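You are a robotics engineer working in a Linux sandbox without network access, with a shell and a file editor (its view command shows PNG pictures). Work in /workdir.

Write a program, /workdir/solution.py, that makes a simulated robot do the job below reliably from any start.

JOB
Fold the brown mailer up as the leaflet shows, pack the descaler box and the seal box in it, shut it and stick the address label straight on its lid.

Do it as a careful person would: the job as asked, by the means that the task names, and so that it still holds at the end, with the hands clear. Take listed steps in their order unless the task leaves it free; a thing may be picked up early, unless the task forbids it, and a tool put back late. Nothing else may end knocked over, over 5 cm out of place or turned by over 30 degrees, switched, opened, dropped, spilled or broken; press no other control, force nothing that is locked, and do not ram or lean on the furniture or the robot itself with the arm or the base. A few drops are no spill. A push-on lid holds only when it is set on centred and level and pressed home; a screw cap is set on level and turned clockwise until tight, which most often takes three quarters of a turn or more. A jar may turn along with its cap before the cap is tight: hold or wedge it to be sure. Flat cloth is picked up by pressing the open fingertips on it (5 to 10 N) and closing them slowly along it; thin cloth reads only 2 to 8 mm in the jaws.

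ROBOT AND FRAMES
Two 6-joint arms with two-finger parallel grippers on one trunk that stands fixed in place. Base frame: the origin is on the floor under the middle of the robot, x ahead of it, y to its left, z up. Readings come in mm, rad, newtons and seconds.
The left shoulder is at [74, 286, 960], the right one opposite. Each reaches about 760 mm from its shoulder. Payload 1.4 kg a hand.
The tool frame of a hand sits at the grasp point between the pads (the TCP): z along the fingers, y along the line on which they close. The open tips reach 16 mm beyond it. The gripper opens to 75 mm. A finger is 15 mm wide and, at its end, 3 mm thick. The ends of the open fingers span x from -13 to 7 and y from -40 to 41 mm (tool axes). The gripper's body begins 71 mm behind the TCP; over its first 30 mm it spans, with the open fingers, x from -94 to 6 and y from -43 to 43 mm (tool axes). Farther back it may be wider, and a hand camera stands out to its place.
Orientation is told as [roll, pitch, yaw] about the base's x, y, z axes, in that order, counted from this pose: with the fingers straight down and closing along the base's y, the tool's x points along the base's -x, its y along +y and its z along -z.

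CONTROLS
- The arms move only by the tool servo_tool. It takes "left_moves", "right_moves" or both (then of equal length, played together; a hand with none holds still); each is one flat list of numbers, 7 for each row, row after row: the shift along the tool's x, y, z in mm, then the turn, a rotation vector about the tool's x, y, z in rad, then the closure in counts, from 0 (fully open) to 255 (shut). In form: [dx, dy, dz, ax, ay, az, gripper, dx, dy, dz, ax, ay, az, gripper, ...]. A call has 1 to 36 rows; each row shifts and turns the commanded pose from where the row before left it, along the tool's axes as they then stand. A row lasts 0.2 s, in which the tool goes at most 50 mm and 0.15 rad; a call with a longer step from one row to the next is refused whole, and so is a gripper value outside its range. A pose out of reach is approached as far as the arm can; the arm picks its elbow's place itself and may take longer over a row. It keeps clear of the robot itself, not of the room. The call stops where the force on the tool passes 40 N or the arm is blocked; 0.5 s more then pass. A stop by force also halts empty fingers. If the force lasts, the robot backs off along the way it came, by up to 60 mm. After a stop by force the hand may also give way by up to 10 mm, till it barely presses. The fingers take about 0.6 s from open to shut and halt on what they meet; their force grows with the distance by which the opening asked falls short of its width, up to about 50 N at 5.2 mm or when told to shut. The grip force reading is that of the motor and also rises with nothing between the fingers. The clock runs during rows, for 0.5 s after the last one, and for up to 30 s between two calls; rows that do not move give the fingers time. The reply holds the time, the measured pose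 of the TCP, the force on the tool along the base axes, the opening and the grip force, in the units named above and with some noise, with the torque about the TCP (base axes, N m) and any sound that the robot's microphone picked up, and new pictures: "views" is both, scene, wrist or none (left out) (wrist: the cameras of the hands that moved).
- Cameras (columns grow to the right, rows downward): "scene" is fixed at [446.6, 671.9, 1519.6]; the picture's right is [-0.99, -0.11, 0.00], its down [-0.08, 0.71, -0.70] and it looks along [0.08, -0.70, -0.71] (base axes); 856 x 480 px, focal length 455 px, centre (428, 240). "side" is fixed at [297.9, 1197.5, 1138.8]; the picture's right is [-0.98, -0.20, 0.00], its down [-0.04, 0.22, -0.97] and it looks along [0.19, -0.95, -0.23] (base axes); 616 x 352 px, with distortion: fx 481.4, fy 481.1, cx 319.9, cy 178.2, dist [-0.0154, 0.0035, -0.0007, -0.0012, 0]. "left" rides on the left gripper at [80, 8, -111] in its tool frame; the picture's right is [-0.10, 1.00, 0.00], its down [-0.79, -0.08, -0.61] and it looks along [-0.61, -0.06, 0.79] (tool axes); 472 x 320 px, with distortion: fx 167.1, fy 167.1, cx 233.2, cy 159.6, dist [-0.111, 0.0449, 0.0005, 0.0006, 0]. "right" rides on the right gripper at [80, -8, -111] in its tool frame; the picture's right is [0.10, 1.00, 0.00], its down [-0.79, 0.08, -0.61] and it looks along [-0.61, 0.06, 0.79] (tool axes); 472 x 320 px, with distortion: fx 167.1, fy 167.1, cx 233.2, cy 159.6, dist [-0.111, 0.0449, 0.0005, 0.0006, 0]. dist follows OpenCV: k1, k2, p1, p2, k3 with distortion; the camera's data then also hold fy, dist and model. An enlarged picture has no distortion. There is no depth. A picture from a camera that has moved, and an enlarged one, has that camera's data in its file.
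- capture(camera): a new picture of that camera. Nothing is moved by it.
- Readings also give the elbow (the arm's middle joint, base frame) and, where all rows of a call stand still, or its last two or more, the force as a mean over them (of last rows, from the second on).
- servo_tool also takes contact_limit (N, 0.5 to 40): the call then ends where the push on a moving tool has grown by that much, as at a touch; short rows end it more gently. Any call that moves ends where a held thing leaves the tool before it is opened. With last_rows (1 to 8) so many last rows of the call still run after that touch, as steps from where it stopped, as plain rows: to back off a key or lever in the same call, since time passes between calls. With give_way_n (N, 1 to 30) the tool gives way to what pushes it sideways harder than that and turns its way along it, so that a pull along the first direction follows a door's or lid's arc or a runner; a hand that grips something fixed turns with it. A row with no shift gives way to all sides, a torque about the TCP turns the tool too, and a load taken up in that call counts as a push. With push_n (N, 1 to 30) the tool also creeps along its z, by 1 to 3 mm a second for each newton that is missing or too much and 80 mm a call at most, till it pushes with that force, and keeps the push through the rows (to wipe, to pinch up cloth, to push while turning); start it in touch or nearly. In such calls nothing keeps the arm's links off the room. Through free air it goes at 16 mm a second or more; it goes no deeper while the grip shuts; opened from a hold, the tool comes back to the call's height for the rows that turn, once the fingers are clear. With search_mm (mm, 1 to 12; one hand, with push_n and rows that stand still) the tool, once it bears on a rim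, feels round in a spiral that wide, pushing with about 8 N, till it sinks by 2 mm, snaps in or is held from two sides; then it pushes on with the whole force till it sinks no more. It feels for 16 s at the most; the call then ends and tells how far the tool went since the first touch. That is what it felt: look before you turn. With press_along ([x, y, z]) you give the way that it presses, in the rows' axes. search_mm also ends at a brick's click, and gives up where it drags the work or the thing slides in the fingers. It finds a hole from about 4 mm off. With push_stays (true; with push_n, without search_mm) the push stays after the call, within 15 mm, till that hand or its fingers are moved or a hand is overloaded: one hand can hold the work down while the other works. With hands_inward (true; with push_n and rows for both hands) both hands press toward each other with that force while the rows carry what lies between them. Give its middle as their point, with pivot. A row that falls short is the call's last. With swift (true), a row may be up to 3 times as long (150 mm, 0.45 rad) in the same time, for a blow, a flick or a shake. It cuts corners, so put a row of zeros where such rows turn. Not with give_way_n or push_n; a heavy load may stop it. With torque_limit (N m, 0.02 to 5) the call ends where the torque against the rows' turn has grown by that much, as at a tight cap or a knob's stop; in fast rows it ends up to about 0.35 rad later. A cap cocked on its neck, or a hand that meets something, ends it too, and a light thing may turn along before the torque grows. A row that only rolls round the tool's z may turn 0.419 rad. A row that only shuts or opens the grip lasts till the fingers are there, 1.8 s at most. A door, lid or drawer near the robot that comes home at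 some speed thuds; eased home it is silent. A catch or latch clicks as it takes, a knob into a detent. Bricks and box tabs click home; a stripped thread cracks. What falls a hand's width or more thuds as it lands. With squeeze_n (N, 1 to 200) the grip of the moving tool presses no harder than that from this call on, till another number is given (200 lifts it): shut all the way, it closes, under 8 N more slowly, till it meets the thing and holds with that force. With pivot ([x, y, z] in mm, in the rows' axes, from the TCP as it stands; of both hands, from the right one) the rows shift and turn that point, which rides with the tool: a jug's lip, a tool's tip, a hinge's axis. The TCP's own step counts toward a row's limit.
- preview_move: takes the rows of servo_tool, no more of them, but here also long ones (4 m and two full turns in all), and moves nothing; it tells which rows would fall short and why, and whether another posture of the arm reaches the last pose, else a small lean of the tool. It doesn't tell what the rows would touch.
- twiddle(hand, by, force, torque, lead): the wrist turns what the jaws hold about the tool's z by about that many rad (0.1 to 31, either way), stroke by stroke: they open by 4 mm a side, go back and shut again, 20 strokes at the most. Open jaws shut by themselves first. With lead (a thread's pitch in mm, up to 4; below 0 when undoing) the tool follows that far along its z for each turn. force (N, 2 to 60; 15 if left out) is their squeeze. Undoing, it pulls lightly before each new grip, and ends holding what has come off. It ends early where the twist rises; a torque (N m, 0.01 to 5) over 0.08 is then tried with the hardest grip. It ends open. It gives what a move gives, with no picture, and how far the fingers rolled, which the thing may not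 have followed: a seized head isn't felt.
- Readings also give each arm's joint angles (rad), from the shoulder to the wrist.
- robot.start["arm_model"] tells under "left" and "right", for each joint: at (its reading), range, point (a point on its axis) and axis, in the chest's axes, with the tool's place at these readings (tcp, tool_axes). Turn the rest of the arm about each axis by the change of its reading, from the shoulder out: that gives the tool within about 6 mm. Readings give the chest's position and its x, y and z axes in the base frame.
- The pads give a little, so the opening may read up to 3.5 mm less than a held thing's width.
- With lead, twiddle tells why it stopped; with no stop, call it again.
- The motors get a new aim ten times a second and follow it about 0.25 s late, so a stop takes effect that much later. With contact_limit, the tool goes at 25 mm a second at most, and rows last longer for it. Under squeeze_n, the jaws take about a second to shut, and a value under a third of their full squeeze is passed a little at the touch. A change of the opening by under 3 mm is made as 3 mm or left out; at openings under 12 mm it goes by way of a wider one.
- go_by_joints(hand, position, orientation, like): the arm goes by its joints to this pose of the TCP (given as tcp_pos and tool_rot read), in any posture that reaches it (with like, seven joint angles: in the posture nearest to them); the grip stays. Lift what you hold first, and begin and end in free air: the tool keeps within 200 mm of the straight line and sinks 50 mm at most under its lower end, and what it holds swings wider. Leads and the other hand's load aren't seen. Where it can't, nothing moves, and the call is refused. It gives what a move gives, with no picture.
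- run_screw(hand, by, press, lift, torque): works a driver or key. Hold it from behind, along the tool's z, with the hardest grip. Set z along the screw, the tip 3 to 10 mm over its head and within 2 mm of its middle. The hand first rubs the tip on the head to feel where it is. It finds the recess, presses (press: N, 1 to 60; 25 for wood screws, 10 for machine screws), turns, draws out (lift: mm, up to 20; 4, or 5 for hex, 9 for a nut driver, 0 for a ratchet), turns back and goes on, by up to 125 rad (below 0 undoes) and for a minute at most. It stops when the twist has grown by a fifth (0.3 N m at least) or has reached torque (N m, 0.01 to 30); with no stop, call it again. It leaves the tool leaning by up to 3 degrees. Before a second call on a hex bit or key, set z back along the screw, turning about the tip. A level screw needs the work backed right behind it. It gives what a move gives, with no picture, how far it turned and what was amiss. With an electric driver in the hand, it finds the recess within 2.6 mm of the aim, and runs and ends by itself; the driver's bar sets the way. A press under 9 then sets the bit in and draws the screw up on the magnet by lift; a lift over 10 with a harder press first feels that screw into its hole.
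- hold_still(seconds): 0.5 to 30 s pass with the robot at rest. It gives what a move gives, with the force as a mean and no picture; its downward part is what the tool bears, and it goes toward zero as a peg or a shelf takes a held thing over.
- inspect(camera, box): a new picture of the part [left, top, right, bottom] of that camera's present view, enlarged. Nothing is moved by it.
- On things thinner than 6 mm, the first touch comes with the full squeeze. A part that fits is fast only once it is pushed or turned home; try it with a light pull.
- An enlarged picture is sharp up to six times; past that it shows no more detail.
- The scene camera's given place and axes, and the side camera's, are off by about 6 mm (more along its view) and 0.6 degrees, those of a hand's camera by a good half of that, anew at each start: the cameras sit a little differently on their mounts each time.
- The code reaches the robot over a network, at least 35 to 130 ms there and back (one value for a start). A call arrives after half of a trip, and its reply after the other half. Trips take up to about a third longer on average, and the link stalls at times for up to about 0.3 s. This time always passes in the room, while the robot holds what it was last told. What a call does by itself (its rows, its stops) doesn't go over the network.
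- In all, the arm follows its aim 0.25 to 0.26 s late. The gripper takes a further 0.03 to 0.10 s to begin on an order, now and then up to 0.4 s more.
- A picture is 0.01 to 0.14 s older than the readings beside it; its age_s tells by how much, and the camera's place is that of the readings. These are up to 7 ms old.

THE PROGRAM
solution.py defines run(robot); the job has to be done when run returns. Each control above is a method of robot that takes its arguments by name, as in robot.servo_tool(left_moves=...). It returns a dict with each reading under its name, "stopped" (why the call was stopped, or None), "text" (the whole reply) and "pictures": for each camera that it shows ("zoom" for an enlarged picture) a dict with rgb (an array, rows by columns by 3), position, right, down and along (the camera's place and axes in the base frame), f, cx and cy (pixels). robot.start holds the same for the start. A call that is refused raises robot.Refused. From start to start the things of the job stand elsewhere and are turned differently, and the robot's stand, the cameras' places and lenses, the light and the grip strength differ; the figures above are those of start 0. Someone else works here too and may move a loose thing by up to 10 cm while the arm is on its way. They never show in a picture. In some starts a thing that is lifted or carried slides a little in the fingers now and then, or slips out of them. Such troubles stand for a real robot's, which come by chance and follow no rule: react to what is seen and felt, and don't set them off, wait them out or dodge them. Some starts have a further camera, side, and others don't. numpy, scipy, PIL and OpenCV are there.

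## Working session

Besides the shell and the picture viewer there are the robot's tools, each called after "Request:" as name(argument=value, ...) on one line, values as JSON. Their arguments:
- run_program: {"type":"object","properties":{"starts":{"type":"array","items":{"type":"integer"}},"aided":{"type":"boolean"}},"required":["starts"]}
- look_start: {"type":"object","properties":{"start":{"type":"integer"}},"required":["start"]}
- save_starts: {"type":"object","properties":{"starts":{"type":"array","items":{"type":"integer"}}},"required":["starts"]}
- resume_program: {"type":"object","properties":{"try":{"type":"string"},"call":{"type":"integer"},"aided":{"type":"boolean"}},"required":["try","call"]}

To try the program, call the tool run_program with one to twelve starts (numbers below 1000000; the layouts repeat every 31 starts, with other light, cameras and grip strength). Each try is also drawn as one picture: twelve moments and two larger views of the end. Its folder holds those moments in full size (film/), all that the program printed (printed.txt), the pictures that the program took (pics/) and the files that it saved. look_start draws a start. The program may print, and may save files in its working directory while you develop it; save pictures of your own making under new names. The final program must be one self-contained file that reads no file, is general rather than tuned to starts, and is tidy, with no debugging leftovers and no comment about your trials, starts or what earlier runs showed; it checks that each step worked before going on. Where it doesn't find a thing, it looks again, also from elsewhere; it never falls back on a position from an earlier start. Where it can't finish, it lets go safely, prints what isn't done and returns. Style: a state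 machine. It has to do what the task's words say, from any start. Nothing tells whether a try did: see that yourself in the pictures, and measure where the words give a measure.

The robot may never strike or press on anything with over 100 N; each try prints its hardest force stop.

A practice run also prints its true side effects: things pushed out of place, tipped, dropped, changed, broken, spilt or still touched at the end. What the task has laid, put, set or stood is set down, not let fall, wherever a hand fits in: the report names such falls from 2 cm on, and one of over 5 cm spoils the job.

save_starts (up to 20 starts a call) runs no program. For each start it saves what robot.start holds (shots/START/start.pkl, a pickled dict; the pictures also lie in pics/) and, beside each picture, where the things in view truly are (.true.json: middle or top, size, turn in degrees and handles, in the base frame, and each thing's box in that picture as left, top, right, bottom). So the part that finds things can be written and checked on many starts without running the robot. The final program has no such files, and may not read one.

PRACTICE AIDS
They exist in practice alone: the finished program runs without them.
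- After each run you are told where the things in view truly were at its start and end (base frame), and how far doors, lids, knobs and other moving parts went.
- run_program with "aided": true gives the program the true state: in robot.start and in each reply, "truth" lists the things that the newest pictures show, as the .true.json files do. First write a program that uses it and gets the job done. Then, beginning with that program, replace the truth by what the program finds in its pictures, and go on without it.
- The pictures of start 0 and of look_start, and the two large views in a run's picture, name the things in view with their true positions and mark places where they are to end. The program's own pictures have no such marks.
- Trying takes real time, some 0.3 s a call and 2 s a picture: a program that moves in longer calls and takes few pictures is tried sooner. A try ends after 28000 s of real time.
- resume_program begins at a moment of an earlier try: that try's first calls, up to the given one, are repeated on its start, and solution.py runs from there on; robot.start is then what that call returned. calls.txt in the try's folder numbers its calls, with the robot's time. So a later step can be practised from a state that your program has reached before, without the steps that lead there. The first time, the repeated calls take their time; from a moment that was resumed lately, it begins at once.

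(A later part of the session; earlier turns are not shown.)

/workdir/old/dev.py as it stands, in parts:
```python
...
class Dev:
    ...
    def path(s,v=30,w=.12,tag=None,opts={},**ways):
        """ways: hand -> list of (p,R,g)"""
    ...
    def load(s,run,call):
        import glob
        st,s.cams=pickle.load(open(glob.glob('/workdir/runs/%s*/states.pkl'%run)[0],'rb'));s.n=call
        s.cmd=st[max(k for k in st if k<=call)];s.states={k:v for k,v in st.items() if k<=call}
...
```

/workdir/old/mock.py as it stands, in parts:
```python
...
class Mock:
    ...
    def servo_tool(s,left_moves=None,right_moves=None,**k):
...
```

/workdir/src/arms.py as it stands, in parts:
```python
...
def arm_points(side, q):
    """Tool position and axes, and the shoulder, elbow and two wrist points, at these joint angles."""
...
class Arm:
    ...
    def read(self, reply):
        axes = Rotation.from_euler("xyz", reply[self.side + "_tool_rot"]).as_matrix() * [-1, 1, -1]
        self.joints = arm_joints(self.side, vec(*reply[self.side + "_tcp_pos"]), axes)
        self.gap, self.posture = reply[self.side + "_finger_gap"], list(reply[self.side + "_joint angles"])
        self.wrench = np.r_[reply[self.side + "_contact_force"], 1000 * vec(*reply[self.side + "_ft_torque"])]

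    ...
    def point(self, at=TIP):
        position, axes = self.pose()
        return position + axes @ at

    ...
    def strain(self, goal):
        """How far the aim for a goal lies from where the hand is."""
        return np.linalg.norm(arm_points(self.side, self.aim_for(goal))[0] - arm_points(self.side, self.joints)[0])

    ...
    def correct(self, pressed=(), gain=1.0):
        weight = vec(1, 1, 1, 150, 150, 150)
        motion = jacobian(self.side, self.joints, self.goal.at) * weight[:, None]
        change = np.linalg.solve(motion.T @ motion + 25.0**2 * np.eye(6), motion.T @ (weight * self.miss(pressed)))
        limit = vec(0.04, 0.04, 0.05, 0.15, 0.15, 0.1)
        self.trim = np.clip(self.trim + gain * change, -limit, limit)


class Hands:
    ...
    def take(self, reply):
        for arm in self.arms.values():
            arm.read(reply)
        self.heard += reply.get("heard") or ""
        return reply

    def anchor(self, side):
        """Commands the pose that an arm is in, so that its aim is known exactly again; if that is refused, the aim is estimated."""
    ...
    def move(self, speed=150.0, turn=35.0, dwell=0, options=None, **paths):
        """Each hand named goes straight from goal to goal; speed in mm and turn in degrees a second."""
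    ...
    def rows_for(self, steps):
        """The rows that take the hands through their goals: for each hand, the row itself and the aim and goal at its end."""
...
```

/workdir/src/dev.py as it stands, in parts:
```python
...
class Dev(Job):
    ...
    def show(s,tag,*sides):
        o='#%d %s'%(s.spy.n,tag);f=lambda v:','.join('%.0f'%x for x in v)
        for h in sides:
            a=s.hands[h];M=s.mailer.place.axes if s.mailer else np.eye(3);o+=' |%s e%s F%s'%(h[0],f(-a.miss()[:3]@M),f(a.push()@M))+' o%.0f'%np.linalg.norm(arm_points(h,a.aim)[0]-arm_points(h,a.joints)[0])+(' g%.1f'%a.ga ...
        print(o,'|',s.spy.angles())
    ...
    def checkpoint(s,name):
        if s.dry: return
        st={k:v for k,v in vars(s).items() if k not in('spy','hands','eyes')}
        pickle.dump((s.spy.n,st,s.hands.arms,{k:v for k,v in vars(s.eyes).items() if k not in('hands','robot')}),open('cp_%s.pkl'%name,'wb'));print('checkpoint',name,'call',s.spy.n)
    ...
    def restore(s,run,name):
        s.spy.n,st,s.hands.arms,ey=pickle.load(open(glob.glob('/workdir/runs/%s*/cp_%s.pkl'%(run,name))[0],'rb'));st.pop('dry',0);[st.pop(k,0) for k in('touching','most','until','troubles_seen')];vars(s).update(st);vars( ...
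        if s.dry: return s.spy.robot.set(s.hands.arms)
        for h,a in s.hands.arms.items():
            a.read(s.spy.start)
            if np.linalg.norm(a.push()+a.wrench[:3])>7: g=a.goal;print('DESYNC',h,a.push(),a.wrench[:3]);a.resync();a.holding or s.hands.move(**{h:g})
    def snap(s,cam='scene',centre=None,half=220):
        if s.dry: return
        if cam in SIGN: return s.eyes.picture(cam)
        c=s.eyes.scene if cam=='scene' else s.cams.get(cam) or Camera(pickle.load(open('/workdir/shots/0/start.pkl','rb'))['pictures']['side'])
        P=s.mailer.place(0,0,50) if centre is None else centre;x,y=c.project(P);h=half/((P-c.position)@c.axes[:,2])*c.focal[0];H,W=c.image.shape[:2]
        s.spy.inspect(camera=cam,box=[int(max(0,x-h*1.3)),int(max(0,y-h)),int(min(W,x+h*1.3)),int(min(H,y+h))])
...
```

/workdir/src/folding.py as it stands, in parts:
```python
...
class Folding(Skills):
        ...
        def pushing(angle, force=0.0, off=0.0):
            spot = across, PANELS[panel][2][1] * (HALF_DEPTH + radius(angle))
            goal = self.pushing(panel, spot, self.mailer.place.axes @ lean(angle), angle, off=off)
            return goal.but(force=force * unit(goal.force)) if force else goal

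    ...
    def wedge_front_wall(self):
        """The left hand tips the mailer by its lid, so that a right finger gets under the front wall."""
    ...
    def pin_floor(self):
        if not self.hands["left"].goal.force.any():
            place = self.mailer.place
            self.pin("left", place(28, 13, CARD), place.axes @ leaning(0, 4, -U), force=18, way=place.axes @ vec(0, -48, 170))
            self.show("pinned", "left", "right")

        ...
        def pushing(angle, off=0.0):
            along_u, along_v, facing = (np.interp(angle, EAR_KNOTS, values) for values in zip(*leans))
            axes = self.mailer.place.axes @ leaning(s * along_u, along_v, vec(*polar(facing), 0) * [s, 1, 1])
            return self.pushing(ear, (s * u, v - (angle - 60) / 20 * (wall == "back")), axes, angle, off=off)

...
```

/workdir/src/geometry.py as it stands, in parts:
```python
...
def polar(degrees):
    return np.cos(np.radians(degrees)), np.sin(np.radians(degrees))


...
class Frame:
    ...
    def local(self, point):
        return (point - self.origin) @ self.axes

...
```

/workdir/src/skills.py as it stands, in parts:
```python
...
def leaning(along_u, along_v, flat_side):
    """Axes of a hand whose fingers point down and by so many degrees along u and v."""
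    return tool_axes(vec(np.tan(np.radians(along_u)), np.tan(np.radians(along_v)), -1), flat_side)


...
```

```bash
cd /workdir && grep -nE 'MARK|TROUBLE|checkpoint raising_front' runs/095_start3/log.txt | cut -c1-260; awk '/MARK raising_front/{f=1} f' runs/095_start3/log.txt | cut -c1-220 | head -70; cat /tmp/t3.py; cat lg.py
```

```text
1:#0 MARK fetching t0 | 359,215,741 y-51 
3:#14 MARK fetching t21 | 375,263,741 y-52 
5:#23 MARK fetching t36 | 381,283,741 y-52 
7:#25 MARK calibrating t39 | 381,283,741 y-52 
9:#95 MARK placing t157 | 381,283,741 y-52 
13:#114 MARK placing t201 | 358,289,742 y6 
16:#129 MARK placing t225 | 404,253,741 y8 
18:#129 MARK raising_back t225 | 404,253,741 y8 
38:#171 MARK raising_back t297 | 402,230,741 y8 B=92 lbe=-37 LID=-10 rbe=-37 TF=-1
40:#171 MARK raising_front t297 | 402,230,741 y8 B=92 lbe=-37 LID=-10 rbe=-37 TF=-1
41:checkpoint raising_front call 171
52:#205 TROUBLE a move was cut short: stopped in row 2 (right hand): the arm was blocked (hand on something outside); the commanded pose is now the measured one ['96, in raising_front', '179, in lift_front_wall', '277, in move', '324, in play']
57:#222 MARK raising_front t376 | 399,318,742 y10 B=78 F=15 lbe=-32 lfe=1 LID=-12 rbe?-32
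58:checkpoint raising_front2 call 222
68:#251 TROUBLE a move was cut short: stopped in row 2 (right hand): the arm was blocked (hand on something outside); the commanded pose is now the measured one ['96, in raising_front', '179, in lift_front_wall', '277, in move', '324, in play']
73:#268 MARK raising_front t454 | 395,306,741 y8 B=82 F=17 lbe=-32 lfe=1 LID=-12 rbe?-32 TF=-1
74:checkpoint raising_front3 call 268
85:#300 TROUBLE a move was cut short: stopped in row 2 (right hand): the arm was blocked (hand on something outside); the commanded pose is now the measured one ['96, in raising_front', '179, in lift_front_wall', '277, in move', '324, in play']
#171 MARK raising_front t297 | 402,230,741 y8 B=92 lbe=-37 LID=-10 rbe=-37 TF=-1
checkpoint raising_front call 171
#178 lifted |l e-2,-0,-2 F1,0,-0 o8 g2.4 | 396,287,766 y8 t9 B=89 lbe=-37 LO=3 LID=-9 rbe=-37 TF=1
#184 under |r e4,-5,0 F-0,2,-2 o10 | 396,288,766 y8 t9 B=89 lbe?-37 LO=3 LID=-9 rbe?-37 TF=1
#190   seen q0.63 [388.5 288.8] 7.0 front=17~2 back=85~1 lid=-8~2 | 402,293,746 y7 t4 B=91 lbe?-37 lfe=1 LID=-9 rbe?-37 TF=1
#194 pinned |l e-2,-0,-2 F-0,0,-18 o40 |r e3,-4,1 F-0,2,-2 o9 | 401,293,741 y7 B=90 F=12 lbe=-37 lfe=1 LID=-9 rbe=-37 TF?1
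#195 lift 13 20 4.4 |r e6,-3,-6 F-1,0,4 o41 | 401,293,741 y7 B=90 F=16 lbe=-37 lfe=1 LID=-9 rbe=-37 TF?1
#196 lift 22 23 4.4 |r e6,-2,-1 F-0,2,4 o42 | 401,293,742 y7 B=90 F=23 lbe=-37 lfe=1 LID=-9 rbe=-37 TF?1
#197 lift 32 32 4.2 |r e7,-1,1 F-1,1,4 o44 | 401,293,741 y7 B=90 F=32 lbe=-37 lfe=1 LID=-9 rbe=-37 TF?1
   #198 extra {'stopped in row 2 (right hand)': 'the arm was blocked (hand on something outside); the commanded pose is now the measured one'}
   #202 extra {'stopped in row 2 (right hand)': 'the arm was blocked (hand on something outside); the commanded pose is now the measured one'}
Trouble in raising front: a move was cut short: stopped in row 2 (right hand): the arm was blocked (hand on something outside); the commanded pose is now the measured one
#205 TROUBLE a move was cut short: stopped in row 2 (right hand): the arm was blocked (hand on something outside); the commanded pose is now the measured one ['96, in raising_front', '179, in lift_front_wall', '277, in m
#205 trouble |l e-3,3,-2 F0,0,-18 o40 |r e0,-2,-1 F0,1,-0 o2 | 399,295,741 y6 B=89 F=22 lbe=-37 lfe=1 LID=-9 rbe=-37 TF?1
#215   seen q0.84 [385.9 315.2] 9.2  | 399,318,742 y10 B=78 F?15 lbe=-32 lfe?1 LID=-12 rbe=-32
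#220   seen q0.93 [386. 315.] 9.3 front=16~1 back=79~1 lid=-13~2 | 399,318,742 y10 B=78 F=15 lbe=-32 lfe=1 LID=-12 rbe?-32
#222   seen q0.93 [386. 315.] 9.3 front=16~1 back=80~1 lid=-13~2 | 399,318,742 y10 B=78 F=15 lbe=-32 lfe=1 LID=-12 rbe?-32
#222 MARK raising_front t376 | 399,318,742 y10 B=78 F=15 lbe=-32 lfe=1 LID=-12 rbe?-32
checkpoint raising_front2 call 222
#227 lifted |l e-2,-0,-1 F1,-0,1 o5 g2.4 | 393,302,766 y10 t10 B=82 F?15 lbe=-33 lfe?1 LO=4 LID=-12 rbe=-32 TF=-1
#231 under |r e0,1,1 F-0,1,-1 o6 | 393,303,766 y10 t10 B=82 F=15 lbe?-33 lfe=1 LO=4 LID=-12 rbe?-32 TF=-1
#237   seen q0.91 [384.3 301.2] 9.8 front=17~2 back=85~1 lid=-18~1 | 397,305,741 y10 B=81 F=15 lbe?-33 lfe=1 LID=-13 rbe?-32 TF=-1
#241 pinned |l e-3,1,-1 F0,0,-19 o39 |r e-0,1,1 F-0,1,-1 o5 | 397,305,741 y10 B=81 F=15 lbe=-32 lfe=1 LID=-13 rbe=-32 TF?-1
#242 lift 29 20 3.1 |r e2,8,5 F-0,-0,3 o31 | 397,305,741 y10 B=81 F=30 lbe=-32 lfe=1 LID=-13 rbe=-32 TF?-1
#243 lift 35 39 3.3 |r e2,-3,-3 F-1,-0,4 o39 | 397,305,741 y10 B=81 F=36 lbe=-32 lfe=1 LID=-13 rbe=-32 TF?-1
   #244 extra {'stopped in row 1 (right hand)': 'the arm was blocked (hand on something outside); the commanded pose is now the measured one'}
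   #248 extra {'stopped in row 2 (right hand)': 'the arm was blocked (hand on something outside); the commanded pose is now the measured one'}
Trouble in raising front: a move was cut short: stopped in row 2 (right hand): the arm was blocked (hand on something outside); the commanded pose is now the measured one
#251 TROUBLE a move was cut short: stopped in row 2 (right hand): the arm was blocked (hand on something outside); the commanded pose is now the measured one ['96, in raising_front', '179, in lift_front_wall', '277, in m
#251 trouble |l e-4,3,-1 F0,0,-19 o39 |r e-0,-2,-1 F0,0,-0 o2 | 395,307,741 y9 B=83 F=24 lbe=-32 lfe=1 LID=-13 rbe=-32 TF?-1
#261   seen q0.87 [382.1 303.2] 7.3  | 395,306,741 y8 B=82 F?17 lbe=-32 lfe?1 LID=-12 rbe=-32 TF=-1
#266   seen q0.92 [382.4 302.9] 7.4 front=17~1 back=83~1 lid=-13~2 | 395,306,741 y8 B=82 F=17 lbe=-32 lfe=1 LID=-12 rbe?-32 TF=-1
#268   seen q0.92 [382.3 302.9] 7.4 front=17~1 back=83~1 lid=-13~2 | 395,306,741 y8 B=82 F=17 lbe=-32 lfe=1 LID=-12 rbe?-32 TF=-1
#268 MARK raising_front t454 | 395,306,741 y8 B=82 F=17 lbe=-32 lfe=1 LID=-12 rbe?-32 TF=-1
checkpoint raising_front3 call 268
#274 lifted |l e-1,-1,-0 F1,-0,1 o4 g2.4 | 390,301,767 y8 t10 B=84 F=17 lbe=-32 lfe?1 LO=3 LID=-12 rbe=-32 TF=-1
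#279 under |r e2,-4,0 F-0,3,-2 o13 | 390,301,767 y8 t10 B=84 F=17 lbe?-32 lfe=1 LO=3 LID=-12 rbe?-32 TF=-1
#285   seen q0.91 [379.1 297.6] 7.5 front=19~2 back=85~1 lid=-16~1 | 392,301,741 y8 B=83 F=17 lbe?-32 lfe=1 LID=-12 rbe?-32
#289 pinned |l e-1,0,-2 F0,0,-19 o39 |r e-0,-1,0 F-0,2,-2 o11 | 392,301,741 y8 B=83 F=17 lbe=-32 lfe=1 LID=-12 rbe=-32
#290 lift 30 20 3.0 |r e1,8,6 F-0,0,2 o27 | 392,301,741 y8 B=83 F=30 lbe=-32 lfe=1 LID=-12 rbe=-32
#291 lift 34 40 3.4 |r e1,-2,-5 F-1,0,3 o34 | 392,301,741 y8 B=83 F=35 lbe=-32 lfe=1 LID=-12 rbe=-32
#292 lift 37 44 3.8 |r e1,-3,-5 F-1,0,3 o40 | 392,301,741 y8 B=83 F=38 lbe=-32 lfe=1 LID=-12 rbe=-32
   #293 extra {'stopped in row 1 (right hand)': 'the arm was blocked (hand on something outside); the commanded pose is now the measured one'}
   #297 extra {'stopped in row 2 (right hand)': 'the arm was blocked (hand on something outside); the commanded pose is now the measured one'}
Trouble in raising front: a move was cut short: stopped in row 2 (right hand): the arm was blocked (hand on something outside); the commanded pose is now the measured one
#300 TROUBLE a move was cut short: stopped in row 2 (right hand): the arm was blocked (hand on something outside); the commanded pose is now the measured one ['96, in raising_front', '179, in lift_front_wall', '277, in m
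#300 trouble |l e-3,0,-2 F0,0,-19 o38 |r e-0,-3,-2 F0,1,-0 o3 | 390,303,741 y6 B=83 F=27 lbe=-32 lfe=1 LID=-12 rbe=-32
import sys,pickle; sys.path.insert(0,'/workdir/src')
from dev import *
np.set_printoptions(precision=3,suppress=True,linewidth=200)
run,h0,a,b=sys.argv[1],sys.argv[2],int(sys.argv[3]),int(sys.argv[4])
for n,h,aim,j,w in pickle.load(open(f'runs/{run}/wrench.pkl','rb')):
    if h==h0 and a<=n<=b: print(n,'lag',aim-j,'q',j,'p',arm_points(h,j)[0].round(),'off',(arm_points(h,aim)[0]-arm_points(h,j)[0]).round(),w[:3].round(1),(w[3:]/1000).round(2))
"""python3 lg.py RUN FROM TO [keep-regex] : part of a try's log, short"""
import sys,re,glob
f=glob.glob('/workdir/runs/%s*/log.txt'%sys.argv[1])[0];a,b=int(sys.argv[2]),int(sys.argv[3]);keep=re.compile(sys.argv[4] if len(sys.argv)>4 else '.')
n=0
for l in open(f):
    m=re.match(r'#(\d+)',l);n=int(m[1]) if m else n
    if a<=n<=b and not l.startswith('checkpoint') and "extra {'stops so far': " not in l:
        print(' '.join(w for w in l.split() if not re.match(r'^[A-Za-z]+[=?]-?\d+$',w) or (keep.match(w) and '?' not in w))[:210])
```

```bash
cd /workdir && ls runs/095_start3/pics | tail -30; python3 /tmp/t3.py 095_start3 right 194 204; python3 /tmp/t3.py 095_start3 right 290 296; sed -n 195,205p runs/095_start3/calls.txt | cut -c1-400
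```

```text
256_left.json
256_left.png
271_zoom.json
271_zoom.png
272_left.json
272_left.png
273_right.json
273_right.png
289_zoom.json
289_zoom.png
298_zoom.json
298_zoom.png
302_left.json
302_left.png
303_zoom.json
303_zoom.png
304_left.json
304_left.png
305_zoom.json
305_zoom.png
306_left.json
306_left.png
322_zoom.json
322_zoom.png
323_left.json
323_left.png
324_right.json
324_right.png
341_zoom.json
341_zoom.png
194 lag [ 0.009  0.009  0.006 -0.002 -0.005  0.004] q [ 0.774  1.089  1.372 -0.235  2.256  1.116] p [383. 206. 806.] off [-6.  1. -7.] [ 0.7 -1.5  0.5] [ 0.   -0.02  0.03]
195 lag [ 0.01  -0.044 -0.006 -0.055  0.038  0.015] q [ 0.794  0.982  1.562 -0.381  2.125  1.161] p [379. 198. 815.] off [-2. 14. 39.] [ 2.7  0.1 -3.6] [-0.03  0.03  0.03]
196 lag [ 0.016 -0.042 -0.005 -0.064  0.035  0.019] q [ 0.807  0.953  1.577 -0.371  2.087  1.159] p [378. 200. 822.] off [-4. 16. 39.] [ 1.4 -1.1 -3.8] [ 0.05 -0.01  0.03]
197 lag [ 0.019 -0.04  -0.007 -0.059  0.043  0.021] q [ 0.855  0.896  1.616 -0.357  1.923  1.164] p [376. 207. 829.] off [-8. 18. 39.] [ 2.6  0.2 -4.4] [0.02 0.01 0.03]
198 lag [0. 0. 0. 0. 0. 0.] q [ 0.909  0.861  1.628 -0.261  1.716  1.163] p [373. 205. 818.] off [0. 0. 0.] [-0.5 -0.6  0. ] [-0.03  0.02  0.  ]
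199 lag [ 0.002 -0.001 -0.001 -0.005  0.001  0.001] q [ 0.907  0.862  1.628 -0.256  1.715  1.163] p [374. 204. 816.] off [-1.  2.  2.] [ 0.4 -0.6 -0.1] [ 0.   -0.01  0.05]
200 lag [ 0.001 -0.001  0.    -0.006  0.002  0.   ] q [ 0.907  0.862  1.627 -0.255  1.714  1.163] p [374. 204. 816.] off [-0.  1.  2.] [1.2 0.  0.2] [0.05 0.   0.03]
201 lag [ 0.002 -0.001 -0.001 -0.007  0.002  0.001] q [ 0.907  0.862  1.628 -0.254  1.714  1.162] p [373. 203. 816.] off [-0.  2.  2.] [ 0.7 -0.8 -0.3] [ 0.06 -0.02  0.02]
202 lag [0. 0. 0. 0. 0. 0.] q [ 0.908  0.862  1.626 -0.251  1.724  1.163] p [372. 204. 817.] off [0. 0. 0.] [ 0.3 -1.   0. ] [-0.05  0.01 -0.01]
203 lag [ 0.002  0.001 -0.003 -0.003  0.001  0.001] q [ 0.906  0.861  1.629 -0.248  1.723  1.162] p [372. 202. 816.] off [-1.  2.  1.] [ 0.2  1.3 -0.1] [-0.01  0.01  0.01]
204 lag [ 0.002 -0.    -0.002 -0.003 -0.    -0.   ] q [ 0.906  0.862  1.629 -0.248  1.724  1.163] p [372. 203. 815.] off [-0.  2.  1.] [ 0.6 -0.1  0.5] [-0.04  0.   -0.02]
290 lag [ 0.005 -0.026 -0.012 -0.033  0.017  0.005] q [ 0.829  0.977  1.553 -0.406  2.141  1.183] p [363. 214. 826.] off [ 1.  9. 25.] [ 2.1  0.6 -2. ] [-0.01  0.03  0.  ]
291 lag [ 0.014 -0.03  -0.011 -0.04   0.024  0.009] q [ 0.928  0.872  1.607 -0.285  1.759  1.175] p [362. 220. 826.] off [-4. 15. 31.] [ 1.5 -0.4 -2.3] [0.   0.01 0.05]
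292 lag [ 0.016 -0.031 -0.015 -0.048  0.028  0.012] q [ 0.949  0.859  1.607 -0.267  1.691  1.17 ] p [361. 222. 827.] off [-4. 19. 35.] [ 2.5  0.9 -2.8] [0.06 0.   0.03]
293 lag [0. 0. 0. 0. 0. 0.] q [ 0.962  0.857  1.611 -0.225  1.629  1.165] p [360. 216. 817.] off [0. 0. 0.] [ 0.3 -0.2 -0.3] [-0.01  0.04  0.  ]
294 lag [-0.001  0.    -0.003 -0.007  0.005 -0.003] q [ 0.962  0.857  1.614 -0.218  1.624  1.168] p [359. 214. 815.] off [1. 2. 2.] [ 0.  -0.6  0.6] [-0.03  0.02  0.02]
295 lag [ 0.001  0.    -0.001 -0.009  0.003 -0.001] q [ 0.961  0.857  1.612 -0.216  1.626  1.167] p [360. 214. 815.] off [-0.  2.  2.] [-0.4  0.3  0.3] [0.01 0.01 0.01]
296 lag [ 0.001  0.001 -0.002 -0.008  0.003 -0.002] q [ 0.961  0.857  1.613 -0.217  1.626  1.167] p [360. 214. 815.] off [0. 2. 2.] [ 0.   0.3 -0.2] [ 0.07  0.01 -0.05]
195 337.7 s servo_tool
196 339.0 s servo_tool
197 340.1 s servo_tool
198 341.6 s servo_tool
199 342.4 s go_by_joints
200 343.3 s go_by_joints
201 344.5 s servo_tool
202 346.0 s servo_tool
203 346.9 s go_by_joints
204 347.8 s go_by_joints
205 349.2 s servo_tool
```

```bash
cd /workdir && cp solution.py /tmp/driver.py && cat > solution.py <<'E'
import sys; sys.path.insert(0,'/workdir/src')
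from dev import *
@quietly
def run(d):
    d.restore('095_start3','raising_front');d.touching=tuple(PANELS);d.most=1
    d.wedge_front_wall();d.pin_floor();d.checkpoint('lift')
    hands, arm, place = d.hands, d.hands["right"], d.mailer.place
    st=d.spy.robot.servo_tool
    def lifting(angle, stage, force=0.0, off=0.0):
        along_u, along_v, gap, inward = (np.interp(stage, LIFT_KNOTS, values) for values in zip(*LIFT_STROKE))
        goal = d.pushing("front", (-24, -HALF_DEPTH - 51), place.axes @ leaning(along_u, along_v, -U), angle, gap, off, -Z)
        along, up = polar(angle)
        return goal.but(force=force * place.axes @ vec(0, up + inward * along, along - inward * up))
    angle, stage, force = 10, 0, 4.0
    for k in range(14):
        stage = max(stage + 3, angle + 10)
        goal = min((lifting(angle + 10, stage, less) for less in np.arange(force, 2, -0.25)), key=lambda goal: max(arm.strain(goal), MOST_LIFT))
        print('strain',arm.strain(goal))
        hands.move(speed=15, turn=6, right=goal)
        arm.correct([goal.force], gain=0.5)
        _, v, height = place.local(arm.point(goal.at))
        reached = np.degrees(np.arctan2(height, -HALF_DEPTH - v))
        angle, force = reached, np.clip(force + (angle + 8 - reached) / 12, 3, 7)
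        d.show(f"lift {angle:.0f} {stage:.0f} {force:.1f}", "right")
        if k in (2,3): d.snap(half=200); d.snap('side',half=200)
        if angle > 94:
            break
E
grep -n "side" /workdir/shots/3/pics/* -l | head
```

```text
/workdir/shots/3/pics/000_left.true.json
/workdir/shots/3/pics/000_right.true.json
/workdir/shots/3/pics/000_scene.true.json
/workdir/shots/3/pics/000_side.true.json
```

Request:
resume_program(try="095_start3", call=171, aided=true)

```text
start 3: the program ran to its end; ended at 346 s after 30 calls; force stops 0; side effects: sp box is still touched; sp box front is still touched; picture: runs/096_start3/film.png
truly, at the start (base frame, mm): brown mailer middle [359.0, 215.0, 741.0], turned -51.0 degrees; descaler box middle [651.0, -135.0, 762.0], turned 106.0 degrees; brown mailer inside top [362.0, 217.0, 743.0], turned -51.0 degrees; seal box middle [570.0, -159.0, 761.0], turned 106.0 degrees; address label middle [476.0, -186.0, 827.0], turned 106.0 degrees; brown mailer front wall middle [286.0, 156.0, 741.0], turned to 0.0 degrees (shut 90.0, open 0.0); brown mailer right front ear middle [364.0, 62.0, 741.0], turned to -0.0 degrees (shut 90.0, open 0.0); brown mailer right outer wall middle [440.0, 113.0, 741.0], turned to 0.0 degrees (shut 90.0, open 0.0); brown mailer right wall top middle [462.0, 86.0, 741.0], turned to 0.0 degrees (shut 90.0, open 0.0); brown mailer left front ear middle [210.0, 252.0, 741.0], turned to -0.0 degrees (shut 90.0, open 0.0); brown mailer back wall middle [431.0, 273.0, 741.0], turned to -0.0 degrees (shut 90.0, open 0.0); brown mailer right inner wall middle [484.0, 60.0, 741.0], turned to 0.0 degrees (shut 90.0, open 0.0); brown mailer left outer wall middle [277.0, 316.0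, 741.0], turned to 0.0 degrees (shut 90.0, open 0.0); brown mailer right back ear middle [507.0, 177.0, 741.0], turned to 0.0 degrees (shut 90.0, open 0.0); brown mailer left wall top middle [255.0, 343.0, 741.0], turned to 0.0 degrees (shut 90.0, open 0.0); brown mailer left back ear middle [353.0, 367.0, 741.0], turned to 0.0 degrees (shut 90.0, open 0.0)
truly, at the end (base frame, mm): brown mailer middle [410.0, 302.0, 741.0], turned 7.0 degrees; descaler box middle [651.0, -135.0, 762.0], turned 106.0 degrees; brown mailer inside top [410.0, 306.0, 743.0], turned 7.0 degrees; seal box middle [570.0, -159.0, 761.0], turned 106.0 degrees; address label middle [476.0, -186.0, 827.0], turned 106.0 degrees; brown mailer front wall middle [422.0, 210.0, 746.0], turned to 8.7 degrees (shut 90.0, open 0.0); brown mailer back wall middle [402.0, 363.0, 773.0], turned to 88.9 degrees (shut 90.0, open 0.0); brown mailer left front ear middle [300.0, 196.0, 746.0], turned to 0.7 degrees (shut 90.0, open 0.0); brown mailer right outer wall middle [539.0, 318.0, 742.0], turned to 0.4 degrees (shut 90.0, open 0.0); brown mailer right back ear middle [516.0, 395.0, 771.0], turned to -37.6 degrees (shut 90.0, open 0.0); brown mailer lid middle [401.0, 375.0, 863.0], turned to -9.3 degrees (shut 90.0, open 0.0); brown mailer right front ear middle [543.0, 226.0, 746.0], turned to 0.0 degrees (shut 90.0, open 0.0); brown mailer right wall top middle [574.0, 322.0, 742.0], turned to -0.0 degrees (shut 90.0, open 0.0); brown mailer right lid wing middle [510.0, 389.0, 864.0], turned to 0.0 degrees (shut 90.0, open 0.0); brown mailer left outer wall middle [281.0, 286.0, 742.0], turned to 0.6 degrees (shut 90.0, open 0.0); brown mailer left back ear middle [284.0, 365.0, 771.0], turned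 to -37.6 degrees (shut 90.0, open 0.0)
truly, parts that move: brown mailer front wall turns from 90 (shut) to 0 (open) degrees: 0 at the start, 0 to 15.8 on the way, 8.7 at the end; brown mailer right front ear turns from 90 (shut) to 0 (open) degrees: -0 at the start, -0 to -0 on the way, 0 at the end; brown mailer right outer wall turns from 90 (shut) to 0 (open) degrees: 0 at the start, -0.1 to 0.4 on the way, 0.4 at the end; brown mailer right wall top turns from 90 (shut) to 0 (open) degrees: 0 at the start, 0 to 0 on the way, -0 at the end; brown mailer left front ear turns from 90 (shut) to 0 (open) degrees: -0 at the start, -0 to 0.7 on the way, 0.7 at the end; brown mailer back wall turns from 90 (shut) to 0 (open) degrees: -0 at the start, -0 to 162.3 on the way, 88.9 at the end; brown mailer right inner wall turns from 90 (shut) to 0 (open) degrees: 0 at the start, 0 to 0 on the way, 0 at the end; brown mailer left outer wall turns from 90 (shut) to 0 (open) degrees: 0 at the start, 0 to 3.5 on the way, 0.6 at the end
TROUBLE a move was cut short: stopped in row 2 (right hand): the arm was blocked (hand on something outside); the commanded pose is now the measured one ['19, in run', '277, in move', '324, in play']
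reached
raising_front
```

```bash
cd /workdir && cut -c1-230 runs/096_start3/log.txt; python3 /tmp/t3.py 096_start3 right 190 204; ls runs/096_start3/pics runs/096_start3/film
```

```text
#178 lifted |l e1,2,1 F0,0,1 o8 g2.4 | 402,291,770 y8 t10 B=89 lbe=-37 LO=3 LID=-9 rbe=-37 TF=1
#181 under |r e-1,0,0 F-0,0,-1 o4 | 402,292,770 y7 t10 B=89 lbe?-37 LO=3 LID=-9 rbe?-37 TF=1
#187   seen q0.68 [397.1 294.9] 7.2 front=16~1 back=85~1 lid=-7~1 | 410,299,746 y7 t4 B=90 lbe?-37 LID=-9 rbe?-37 TF=1
#191 pinned |l e-2,-2,-1 F-0,0,-18 o42 |r e-1,1,0 F-0,0,-1 o5 | 410,299,741 y7 B=90 F=12 lbe=-37 LID=-9 rbe=-37 TF?1
checkpoint lift call 191
strain 50.429365203746
#192 lift 11 20 4.5 |r e-3,-0,-8 F0,-0,4 o44 | 410,299,741 y7 B=90 F=15 lbe=-37 LID=-9 rbe=-37 TF?1
strain 52.47240622610257
   #193 extra {'stopped in row 3 (right hand)': 'the arm was blocked (hand on something outside); the commanded pose is now the measured one'}
   #197 extra {'stopped in row 2 (right hand)': 'the arm was blocked (hand on something outside); the commanded pose is now the measured one'}
TROUBLE a move was cut short: stopped in row 2 (right hand): the arm was blocked (hand on something outside); the commanded pose is now the measured one ['19, in run', '277, in move', '324, in play']
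#200 trouble |l e1,-2,-2 F-0,0,-18 o43 |r e1,-1,-1 F-0,0,0 o1 | 410,302,741 y7 B=88 F=8 lbe=-37 LID=-9 rbe=-37 TF?1
190 lag [ 0.002  0.007 -0.003  0.009 -0.004 -0.001] q [ 0.784  1.091  1.371 -0.238  2.252  1.12 ] p [379. 209. 806.] off [-1. -0. -5.] [-0.1 -0.2  0.7] [ 0.03 -0.01  0.01]
191 lag [ 0.001  0.008 -0.004  0.009 -0.001 -0.002] q [ 0.785  1.09   1.371 -0.239  2.25   1.121] p [379. 209. 806.] off [-1. -1. -5.] [-0.4 -1.   0.1] [0.11 0.06 0.07]
192 lag [ 0.003 -0.042 -0.018 -0.06   0.027  0.011] q [ 0.799  1.014  1.491 -0.32   2.138  1.157] p [380. 206. 813.] off [ 6. 13. 42.] [ 1.8  2.4 -6.5] [ 0.14  0.   -0.01]
193 lag [0. 0. 0. 0. 0. 0.] q [ 0.808  1.002  1.514 -0.299  2.093  1.156] p [378. 202. 805.] off [0. 0. 0.] [-0.8 -1.1  1.2] [-0.04  0.02  0.02]
194 lag [-0.002 -0.    -0.001  0.002  0.002  0.   ] q [ 0.81   1.002  1.516 -0.301  2.091  1.155] p [377. 203. 805.] off [ 0. -0.  0.] [-0.4  0.4 -0.6] [ 0.07 -0.03  0.01]
195 lag [ 0.001 -0.    -0.001  0.002  0.    -0.   ] q [ 0.808  1.002  1.515 -0.301  2.093  1.156] p [378. 202. 805.] off [-0.  0.  0.] [-0.2  0.  -0.8] [-0.01  0.    0.01]
196 lag [ 0.    -0.     0.    -0.004  0.002  0.002] q [ 0.808  1.002  1.514 -0.295  2.091  1.154] p [378. 202. 804.] off [-0.  0.  1.] [ 0.3  0.1 -0.8] [ 0.08 -0.01  0.  ]
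197 lag [0. 0. 0. 0. 0. 0.] q [ 0.808  0.998  1.513 -0.277  2.09   1.154] p [377. 201. 805.] off [0. 0. 0.] [-0.2 -0.1  0.3] [-0.04  0.05 -0.04]
198 lag [ 0.002 -0.001  0.001 -0.003 -0.001 -0.   ] q [ 0.806  0.999  1.511 -0.274  2.091  1.154] p [378. 200. 804.] off [-1.  1.  1.] [0.2 0.8 0.7] [0.01 0.01 0.  ]
199 lag [ 0.001 -0.002  0.003 -0.004 -0.001  0.   ] q [ 0.807  1.     1.509 -0.273  2.091  1.154] p [377. 201. 804.] off [-0.  0.  0.] [ 0.3 -0.4 -0.3] [-0.04  0.01  0.03]
runs/096_start3/film:
00_0s.png
01_16s.png
02_39s.png
03_56s.png
04_74s.png
05_98s.png
06_126s.png
07_170s.png
08_208s.png
09_247s.png
10_309s.png
11_346s.png

runs/096_start3/pics:
205_left.json
205_left.png
220_zoom.json
220_zoom.png
221_left.json
221_left.png
222_right.json
222_right.png
238_zoom.json
238_zoom.png
```

```bash
cd /workdir && cat > solution.py <<'E'
import sys; sys.path.insert(0,'/workdir/src')
from dev import *
@quietly
def run(d):
    d.restore('096_start3','lift');d.touching=tuple(PANELS);d.most=1
    hands, arm, place = d.hands, d.hands["right"], d.mailer.place
    def lifting(angle, stage, force=0.0, off=0.0):
        along_u, along_v, gap, inward = (np.interp(stage, LIFT_KNOTS, values) for values in zip(*LIFT_STROKE))
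        goal = d.pushing("front", (-24, -HALF_DEPTH - 51), place.axes @ leaning(along_u, along_v, -U), angle, gap, off, -Z)
        along, up = polar(angle)
        return goal.but(force=force * place.axes @ vec(0, up + inward * along, along - inward * up))
    def raw(goals,**options):
        rows=hands.rows_for({'right':goals});print(len(rows),'rows; strain',[round(arm.strain(g)) for g in goals])
        r=hands.take(d.spy.servo_tool(views='none',right_moves=[float(v) for row in rows for v in row['right'][0]],**options))
        _,arm.aim,arm.goal=rows[-1]['right']
        print(r['text'][:600]);
        if r['stopped']: hands.anchor('right')
        d.show('done','right')
    hands.move(right=lifting(15,20,3));d.show('a','right')
    raw([lifting(20,20,f) for f in (4,4,5,5,6,6,7,7,7,7,7,7,5,3,3)])
    raw([lifting(35,34,f) for f in (4,7,7,7,7,7,7,5,3,3)])
    raw([lifting(50,46,f) for f in (4,7,7,7,7,7,7,5,3,3)])
E
```

```text
(no output)
```

Request:
resume_program(try="096_start3", call=191, aided=true)

```text
start 3: the program ran to its end; ended at 342 s after 4 calls; force stops 0; side effects: sp box is still touched; sp box front is still touched; picture: runs/097_start3/film.png
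truly, at the start (base frame, mm): brown mailer middle [359.0, 215.0, 741.0], turned -51.0 degrees; descaler box middle [651.0, -135.0, 762.0], turned 106.0 degrees; brown mailer inside top [362.0, 217.0, 743.0], turned -51.0 degrees; seal box middle [570.0, -159.0, 761.0], turned 106.0 degrees; address label middle [476.0, -186.0, 827.0], turned 106.0 degrees; brown mailer front wall middle [286.0, 156.0, 741.0], turned to 0.0 degrees (shut 90.0, open 0.0); brown mailer right front ear middle [364.0, 62.0, 741.0], turned to -0.0 degrees (shut 90.0, open 0.0); brown mailer right outer wall middle [440.0, 113.0, 741.0], turned to 0.0 degrees (shut 90.0, open 0.0); brown mailer right wall top middle [462.0, 86.0, 741.0], turned to 0.0 degrees (shut 90.0, open 0.0); brown mailer left front ear middle [210.0, 252.0, 741.0], turned to -0.0 degrees (shut 90.0, open 0.0); brown mailer back wall middle [431.0, 273.0, 741.0], turned to -0.0 degrees (shut 90.0, open 0.0); brown mailer right inner wall middle [484.0, 60.0, 741.0], turned to 0.0 degrees (shut 90.0, open 0.0); brown mailer left outer wall middle [277.0, 316.0, 741.0], turned to 0.0 degrees (shut 90.0, open 0.0); brown mailer right back ear middle [507.0, 177.0, 741.0], turned to 0.0 degrees (shut 90.0, open 0.0); brown mailer left wall top middle [255.0, 343.0, 741.0], turned to 0.0 degrees (shut 90.0, open 0.0); brown mailer left back ear middle [353.0, 367.0, 741.0], turned to 0.0 degrees (shut 90.0, open 0.0)
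truly, at the end (base frame, mm): brown mailer middle [410.0, 300.0, 741.0], turned 7.0 degrees; descaler box middle [651.0, -135.0, 762.0], turned 106.0 degrees; brown mailer inside top [409.0, 304.0, 743.0], turned 7.0 degrees; seal box middle [570.0, -159.0, 761.0], turned 106.0 degrees; address label middle [476.0, -186.0, 827.0], turned 106.0 degrees; brown mailer front wall middle [419.0, 219.0, 765.0], turned to 49.3 degrees (shut 90.0, open 0.0); brown mailer back wall middle [402.0, 361.0, 773.0], turned to 90.4 degrees (shut 90.0, open 0.0); brown mailer left front ear middle [298.0, 205.0, 765.0], turned to 0.7 degrees (shut 90.0, open 0.0); brown mailer right outer wall middle [539.0, 315.0, 742.0], turned to 0.4 degrees (shut 90.0, open 0.0); brown mailer right back ear middle [516.0, 391.0, 772.0], turned to -37.6 degrees (shut 90.0, open 0.0); brown mailer lid middle [401.0, 370.0, 864.0], turned to -9.3 degrees (shut 90.0, open 0.0); brown mailer right front ear middle [541.0, 234.0, 764.0], turned to 0.0 degrees (shut 90.0, open 0.0); brown mailer right wall top middle [573.0, 320.0, 742.0], turned to -0.0 degrees (shut 90.0, open 0.0); brown mailer left outer wall middle [280.0, 285.0, 742.0], turned to 0.5 degrees (shut 90.0, open 0.0); brown mailer right lid wing middle [511.0, 383.0, 865.0], turned to 0.0 degrees (shut 90.0, open 0.0); brown mailer left back ear middle [284.0, 364.0, 772.0], turned to -37.6 degrees (shut 90.0, open 0.0)
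truly, parts that move: brown mailer front wall turns from 90 (shut) to 0 (open) degrees: 0 at the start, 0 to 49.3 on the way, 49.3 at the end; brown mailer right front ear turns from 90 (shut) to 0 (open) degrees: -0 at the start, -0 to -0 on the way, 0 at the end; brown mailer right outer wall turns from 90 (shut) to 0 (open) degrees: 0 at the start, -0.1 to 0.4 on the way, 0.4 at the end; brown mailer right wall top turns from 90 (shut) to 0 (open) degrees: 0 at the start, 0 to 0 on the way, -0 at the end; brown mailer left front ear turns from 90 (shut) to 0 (open) degrees: -0 at the start, -0 to 0.7 on the way, 0.7 at the end; brown mailer back wall turns from 90 (shut) to 0 (open) degrees: -0 at the start, -0 to 93.3 on the way, 90.4 at the end; brown mailer right inner wall turns from 90 (shut) to 0 (open) degrees: 0 at the start, 0 to 0 on the way, -0 at the end; brown mailer left outer wall turns from 90 (shut) to 0 (open) degrees: 0 at the start, 0 to 3.5 on the way, 0.5 at the end
reached
raising_front
```

```bash
cd /workdir && cut -c1-400 runs/097_start3/log.txt
```

```text
#192 a |r e-3,1,-7 F0,-0,3 o35 | 410,299,741 y7 B=90 F=12 lbe=-37 LID=-9 rbe=-37
15 rows; strain [51, 51, 61, 61, 72, 72, 82, 82, 82, 82, 82, 82, 61, 40, 40]
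time_s: 336.9
left_tcp_pos: [436.7, 313.1, 754.9]
left_tool_rot: [0.075, -0.045, 0.054]
left_contact_force: [0.6, -0.2, 18.3]
left_ft_torque: [-0.04, 0.07, 0.03]
left_finger_gap: 0.0
left_gripper_force: 21.6
left_joint angles: [-0.007, 0.789, 0.0, 1.656, 0.654, 1.648, 0.049]
left_elbow: [267.0, 301.0, 1146.0]
right_tcp_pos: [380.1, 208.0, 825.1]
right_tool_rot: [1.085, -0.049, -0.074]
right_contact_force: [-0.4, 0.0, -2.1]
right_ft_torque: [0.06, 0.05, -0.02]
right_finger_gap: 68.1
right_gripper_force: 1.3
right_joint angles: [0.798, 0.997, 0.0, 1.487, -0.323, 0.986, 1.161]
right_elbow: [228.9
#193 done |r e-3,4,5 F1,1,2 o24 | 410,299,741 y7 B=90 F=28 lbe=-37 LID=-9 rbe=-37
11 rows; strain [53, 89, 89, 89, 89, 89, 89, 65, 41, 41]
time_s: 339.8
left_tcp_pos: [436.7, 313.2, 754.9]
left_tool_rot: [0.075, -0.045, 0.054]
left_contact_force: [-0.6, -0.2, 17.6]
left_ft_torque: [0.01, 0.11, 0.03]
left_finger_gap: 0.0
left_gripper_force: 21.3
left_joint angles: [-0.007, 0.789, 0.0, 1.656, 0.654, 1.648, 0.049]
left_elbow: [267.0, 301.0, 1146.0]
right_tcp_pos: [379.0, 218.8, 830.9]
right_tool_rot: [1.009, -0.164, -0.209]
right_contact_force: [0.5, -0.1, -2.9]
right_ft_torque: [0.0, 0.08, 0.01]
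right_finger_gap: 60.3
right_gripper_force: 1.0
right_joint angles: [0.867, 0.92, 0.0, 1.543, -0.302, 1.241, 1.164]
right_elbow: [209.0, -
#194 done |r e0,5,2 F-0,0,2 o31 | 410,299,741 y7 B=90 F=39 lbe=-37 LID=-9 rbe=-37
10 rows; strain [56, 93, 93, 93, 93, 93, 93, 68, 43, 43]
time_s: 342.4
left_tcp_pos: [436.4, 313.5, 754.9]
left_tool_rot: [0.077, -0.045, 0.054]
left_contact_force: [0.5, 0.4, 18.8]
left_ft_torque: [-0.04, 0.07, -0.02]
left_finger_gap: 0.0
left_gripper_force: 22.0
left_joint angles: [-0.007, 0.789, 0.0, 1.656, 0.654, 1.651, 0.047]
left_elbow: [267.0, 301.0, 1146.0]
right_tcp_pos: [375.9, 229.0, 833.4]
right_tool_rot: [0.92, -0.267, -0.298]
right_contact_force: [1.6, -0.5, -2.2]
right_ft_torque: [-0.04, 0.04, 0.01]
right_finger_gap: 51.6
right_gripper_force: 1.4
right_joint angles: [0.937, 0.887, 0.0, 1.517, -0.204, 1.461, 1.161]
right_elbow: [193.1,
#195 done |r e-3,3,-3 F-0,1,3 o36 | 410,300,741 y7 B=90 F=49 lbe=-37 LID=-9 rbe=-37
```

```bash
cd /workdir && cat > /tmp/env.py <<'E'
import sys,pickle,glob,re; sys.path.insert(0,'/workdir/src')
from dev import *
rows=[]
for f in sorted(glob.glob('runs/09[2-5]*/wrench.pkl')):
    log=open(f.replace('wrench.pkl','log.txt')).read().split('\n');tags={};state=''
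    for l in log:
        m=re.match(r'#(\d+) (\S+) ?(\S*)',l)
        if m:
            if m[2]=='MARK': state=m[3]
            tags.setdefault(int(m[1]),state+':'+m[2])
    ks=sorted(tags)
    prev={}
    for n,h,aim,j,w in pickle.load(open(f,'rb')):
        moved=h not in prev or abs(prev[h]-aim).max()>1e-9;prev[h]=aim
        off=arm_points(h,aim)[0]-arm_points(h,j)[0]
        if moved and np.linalg.norm(off)>34:
            k=min([x for x in ks if x>=n],default=ks[-1]);rows.append((tags[k],h,f[5:-11],n,np.linalg.norm(off),off,np.linalg.norm(w[:3]),abs(aim-j).max()))
import collections
g=collections.defaultdict(list)
for r in rows: g[r[0],r[1]].append(r)
for k,v in g.items():
    r=max(v,key=lambda r:r[4]);print(k,len(v),r[2],r[3],'off %.0f'%r[4],r[5].round(),'F %.1f'%r[6],'lag %.3f'%r[7])
E
python3 /tmp/env.py; grep -h "blocked" runs/08[0-9]*/log.txt runs/09[0-4]*/log.txt | grep extra | sed 's/the commanded.*//' | sort | uniq -c | sort -rn | head -20
```

```text
      2    #224 extra {'stopped in row 2 (right hand)': 'the arm was blocked (hand on something outside); 
      1    #744 extra {'stopped in row 3 (right hand)': 'the arm was blocked (hand on something outside); 
      1    #743 extra {'stopped in row 3 (right hand)': 'the arm was blocked (hand on something outside); 
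      1    #740 extra {'stopped in row 3 (right hand)': 'the arm was blocked (hand on something outside); 
      1    #738 extra {'stopped in row 3 (right hand)': 'the arm was blocked (hand on something outside); 
      1    #682 extra {'stopped in row 3 (right hand)': 'the arm was blocked (hand on something outside); 
      1    #680 extra {'stopped in row 3 (right hand)': 'the arm was blocked (hand on something outside); 
      1    #679 extra {'stopped in row 3 (right hand)': 'the arm was blocked (hand on something outside); 
      1    #677 extra {'stopped in row 3 (right hand)': 'the arm was blocked (hand on something outside); 
      1    #676 extra {'stopped in row 3 (right hand)': 'the arm was blocked (hand on something outside); 
      1    #674 extra {'stopped in row 3 (right hand)': 'the arm was blocked (hand on something outside); 
      1    #673 extra {'stopped in row 3 (right hand)': 'the arm was blocked (hand on something outside); 
      1    #671 extra {'stopped in row 9 (right hand)': 'the arm was blocked (hand on something outside); 
      1    #670 extra {'stopped in row 3 (right hand)': 'the arm was blocked; 
      1    #669 extra {'stopped in row 3 (right hand)': 'the arm was blocked; 
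      1    #667 extra {'stopped in row 3 (right hand)': 'the arm was blocked; 
      1    #666 extra {'stopped in row 3 (right hand)': 'the arm was blocked; 
      1    #384 extra {'stopped in row 4 (right hand)': 'the arm was blocked; 
      1    #382 extra {'stopped in row 15 (right hand)': 'the arm was blocked; 
      1    #380 extra {'stopped in row 3 (right hand)': 'the arm was blocked; Traceback (most recent call last):
  File "/tmp/env.py", line 5, in <module>
    log=open(f.replace('wrench.pkl','log.txt')).read().split('\n');tags={};state=''
        ~~~~^^^^^^^^^^^^^^^^^^^^^^^^^^^^^^^^^^^
FileNotFoundError: [Errno 2] No such file or directory: 'runs/093_start0/log.txt'
```

```bash
cd /workdir && sed -i 's/runs\/09\[2-5\]/runs\/09[245]/' /tmp/env.py && python3 /tmp/env.py
```

```text
('placing:turned', 'right') 32 094_start10 93 off 82 [-18. -38. -70.] F 7.2 lag 0.120
('placing:turned', 'left') 48 094_start0 110 off 55 [-49. -23.  -5.] F 9.0 lag 0.122
('raising_back:on', 'right') 36 094_start10 150 off 112 [-35. -59. -89.] F 12.1 lag 0.121
('raising_back:press', 'left') 174 095_start12 170 off 64 [-34.   6. -54.] F 25.8 lag 0.114
('raising_front:pinned', 'left') 34 094_start0 262 off 71 [-10. -16. -69.] F 31.5 lag 0.186
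('raising_front:lift', 'right') 145 092_start4 197 off 79 [11. 33. 71.] F 6.5 lag 0.168
('raising_front:TROUBLE', 'left') 11 094_start3 220 off 43 [-21.  -2. -38.] F 18.6 lag 0.079
('raising_front:MARK', 'left') 6 094_start3 225 off 42 [-19.  -3. -37.] F 16.8 lag 0.079
('raising_front:press', 'right') 140 092_start3 358 off 100 [-29. -54. -79.] F 7.9 lag 0.166
('raising_front:press', 'left') 91 092_start3 593 off 68 [-35.  24. -53.] F 24.2 lag 0.113
('raising_front:push', 'right') 11 092_start7 313 off 76 [-24. -31. -65.] F 8.3 lag 0.093
('raising_right_side:outer', 'right') 2 092_start6 412 off 36 [ 0. 29. 21.] F 10.1 lag 0.124
('rolling_right_side:palm', 'right') 70 092_start3 783 off 136 [ -43.  -74. -105.] F 17.7 lag 0.145
('rolling_right_side:low', 'right') 4 092_start0 970 off 57 [ -8. -17. -54.] F 11.5 lag 0.130
('rolling_right_side:close', 'right') 6 092_start0 973 off 52 [ -3. -23. -46.] F 8.0 lag 0.112
('rolling_right_side:pinched', 'right') 2 092_start0 974 off 51 [  2. -29. -43.] F 8.5 lag 0.107
('rolling_right_side:TROUBLE', 'right') 1 092_start0 932 off 110 [-39. -52. -89.] F 15.6 lag 0.113
('rolling_right_side:MARK', 'right') 2 092_start0 934 off 129 [ -43.  -70. -100.] F 16.6 lag 0.158
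('rolling_right_side:roll', 'right') 2 092_start0 968 off 60 [ -9. -20. -55.] F 9.6 lag 0.132
('raising_back:push', 'left') 1 092_start1 158 off 56 [  9. -21. -51.] F 21.8 lag 0.181
('raising_front:lift', 'left') 7 094_start0 233 off 58 [-10.  -9. -56.] F 24.1 lag 0.140
('raising_front:again', 'right') 3 092_start7 307 off 43 [-11. -16. -38.] F 7.3 lag 0.088
('raising_back:on', 'left') 7 094_start5 137 off 36 [ -6. -35.  -9.] F 7.6 lag 0.088
('raising_front:MARK', 'right') 2 092_start3 595 off 43 [ -9. -23. -35.] F 2.7 lag 0.092
('raising_right_side:set', 'left') 4 095_start26 300 off 41 [-33.  16. -20.] F 19.5 lag 0.094
('rolling_right_side:stood', 'right') 2 092_start3 696 off 42 [-16. -17. -34.] F 4.5 lag 0.099
('rolling_right_side:close', 'left') 4 095_start20 354 off 39 [-34.   5. -18.] F 13.1 lag 0.048
('rolling_right_side:roll', 'left') 1 092_start3 757 off 34 [-30.   4. -17.] F 14.4 lag 0.043
('raising_front:TROUBLE', 'right') 1 092_start4 273 off 48 [-15. -21. -41.] F 6.8 lag 0.055
('folding_left_ears:ready', 'right') 12 095_start0 473 off 99 [-45. -51. -71.] F 14.5 lag 0.129
('raising_left_side:scooped', 'right') 12 095_start0 509 off 96 [-42. -49. -71.] F 15.6 lag 0.102
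('rolling_left_side:palm', 'left') 15 095_start27 486 off 72 [-56.  -2. -45.] F 11.3 lag 0.155
('folding_left_wing:gripped', 'right') 5 095_start12 608 off 88 [-39. -46. -65.] F 10.0 lag 0.124
('folding_flap:gripped', 'left') 2 092_start4 754 off 39 [-18.  22. -26.] F 11.7 lag 0.146
('shutting:backstop', 'right') 5 095_start20 761 off 74 [-20. -32. -64.] F 9.6 lag 0.099
('shutting:pressed', 'left') 5 095_start20 778 off 54 [-45.  19. -22.] F 8.3 lag 0.119
('rolling_left_side:close', 'right') 5 094_start8 511 off 89 [-41. -45. -65.] F 13.1 lag 0.100
('placing:MARK', 'left') 1 092_start7 140 off 35 [ 32.  -0. -14.] F 10.2 lag 0.146
('raising_right_side:round', 'right') 1 094_start1 278 off 35 [-17.  29.   9.] F 5.6 lag 0.090
('raising_left_side:round', 'left') 3 094_start8 479 off 37 [-18. -32.  -4.] F 6.3 lag 0.076
('fetching:MARK', 'left') 2 094_start8 9 off 34 [-32.  -5. -11.] F 8.9 lag 0.049
('rolling_right_side:shut', 'left') 6 095_start20 386 off 39 [-35.   3. -18.] F 13.5 lag 0.046
('rolling_left_side:shut', 'right') 1 095_start0 558 off 102 [-47. -54. -73.] F 15.3 lag 0.111
('rolling_left_side:pinched', 'right') 1 095_start12 449 off 85 [-40. -42. -62.] F 13.1 lag 0.089
('folding_right_ears:ready', 'left') 1 095_start20 258 off 35 [-29.   1. -19.] F 16.3 lag 0.059
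('rolling_right_side:palm', 'left') 1 095_start20 369 off 38 [-34.   2. -18.] F 15.6 lag 0.049
('packing_descaler:MARK', 'right') 1 095_start26 575 off 39 [35. 16. -7.] F 7.2 lag 0.151
```

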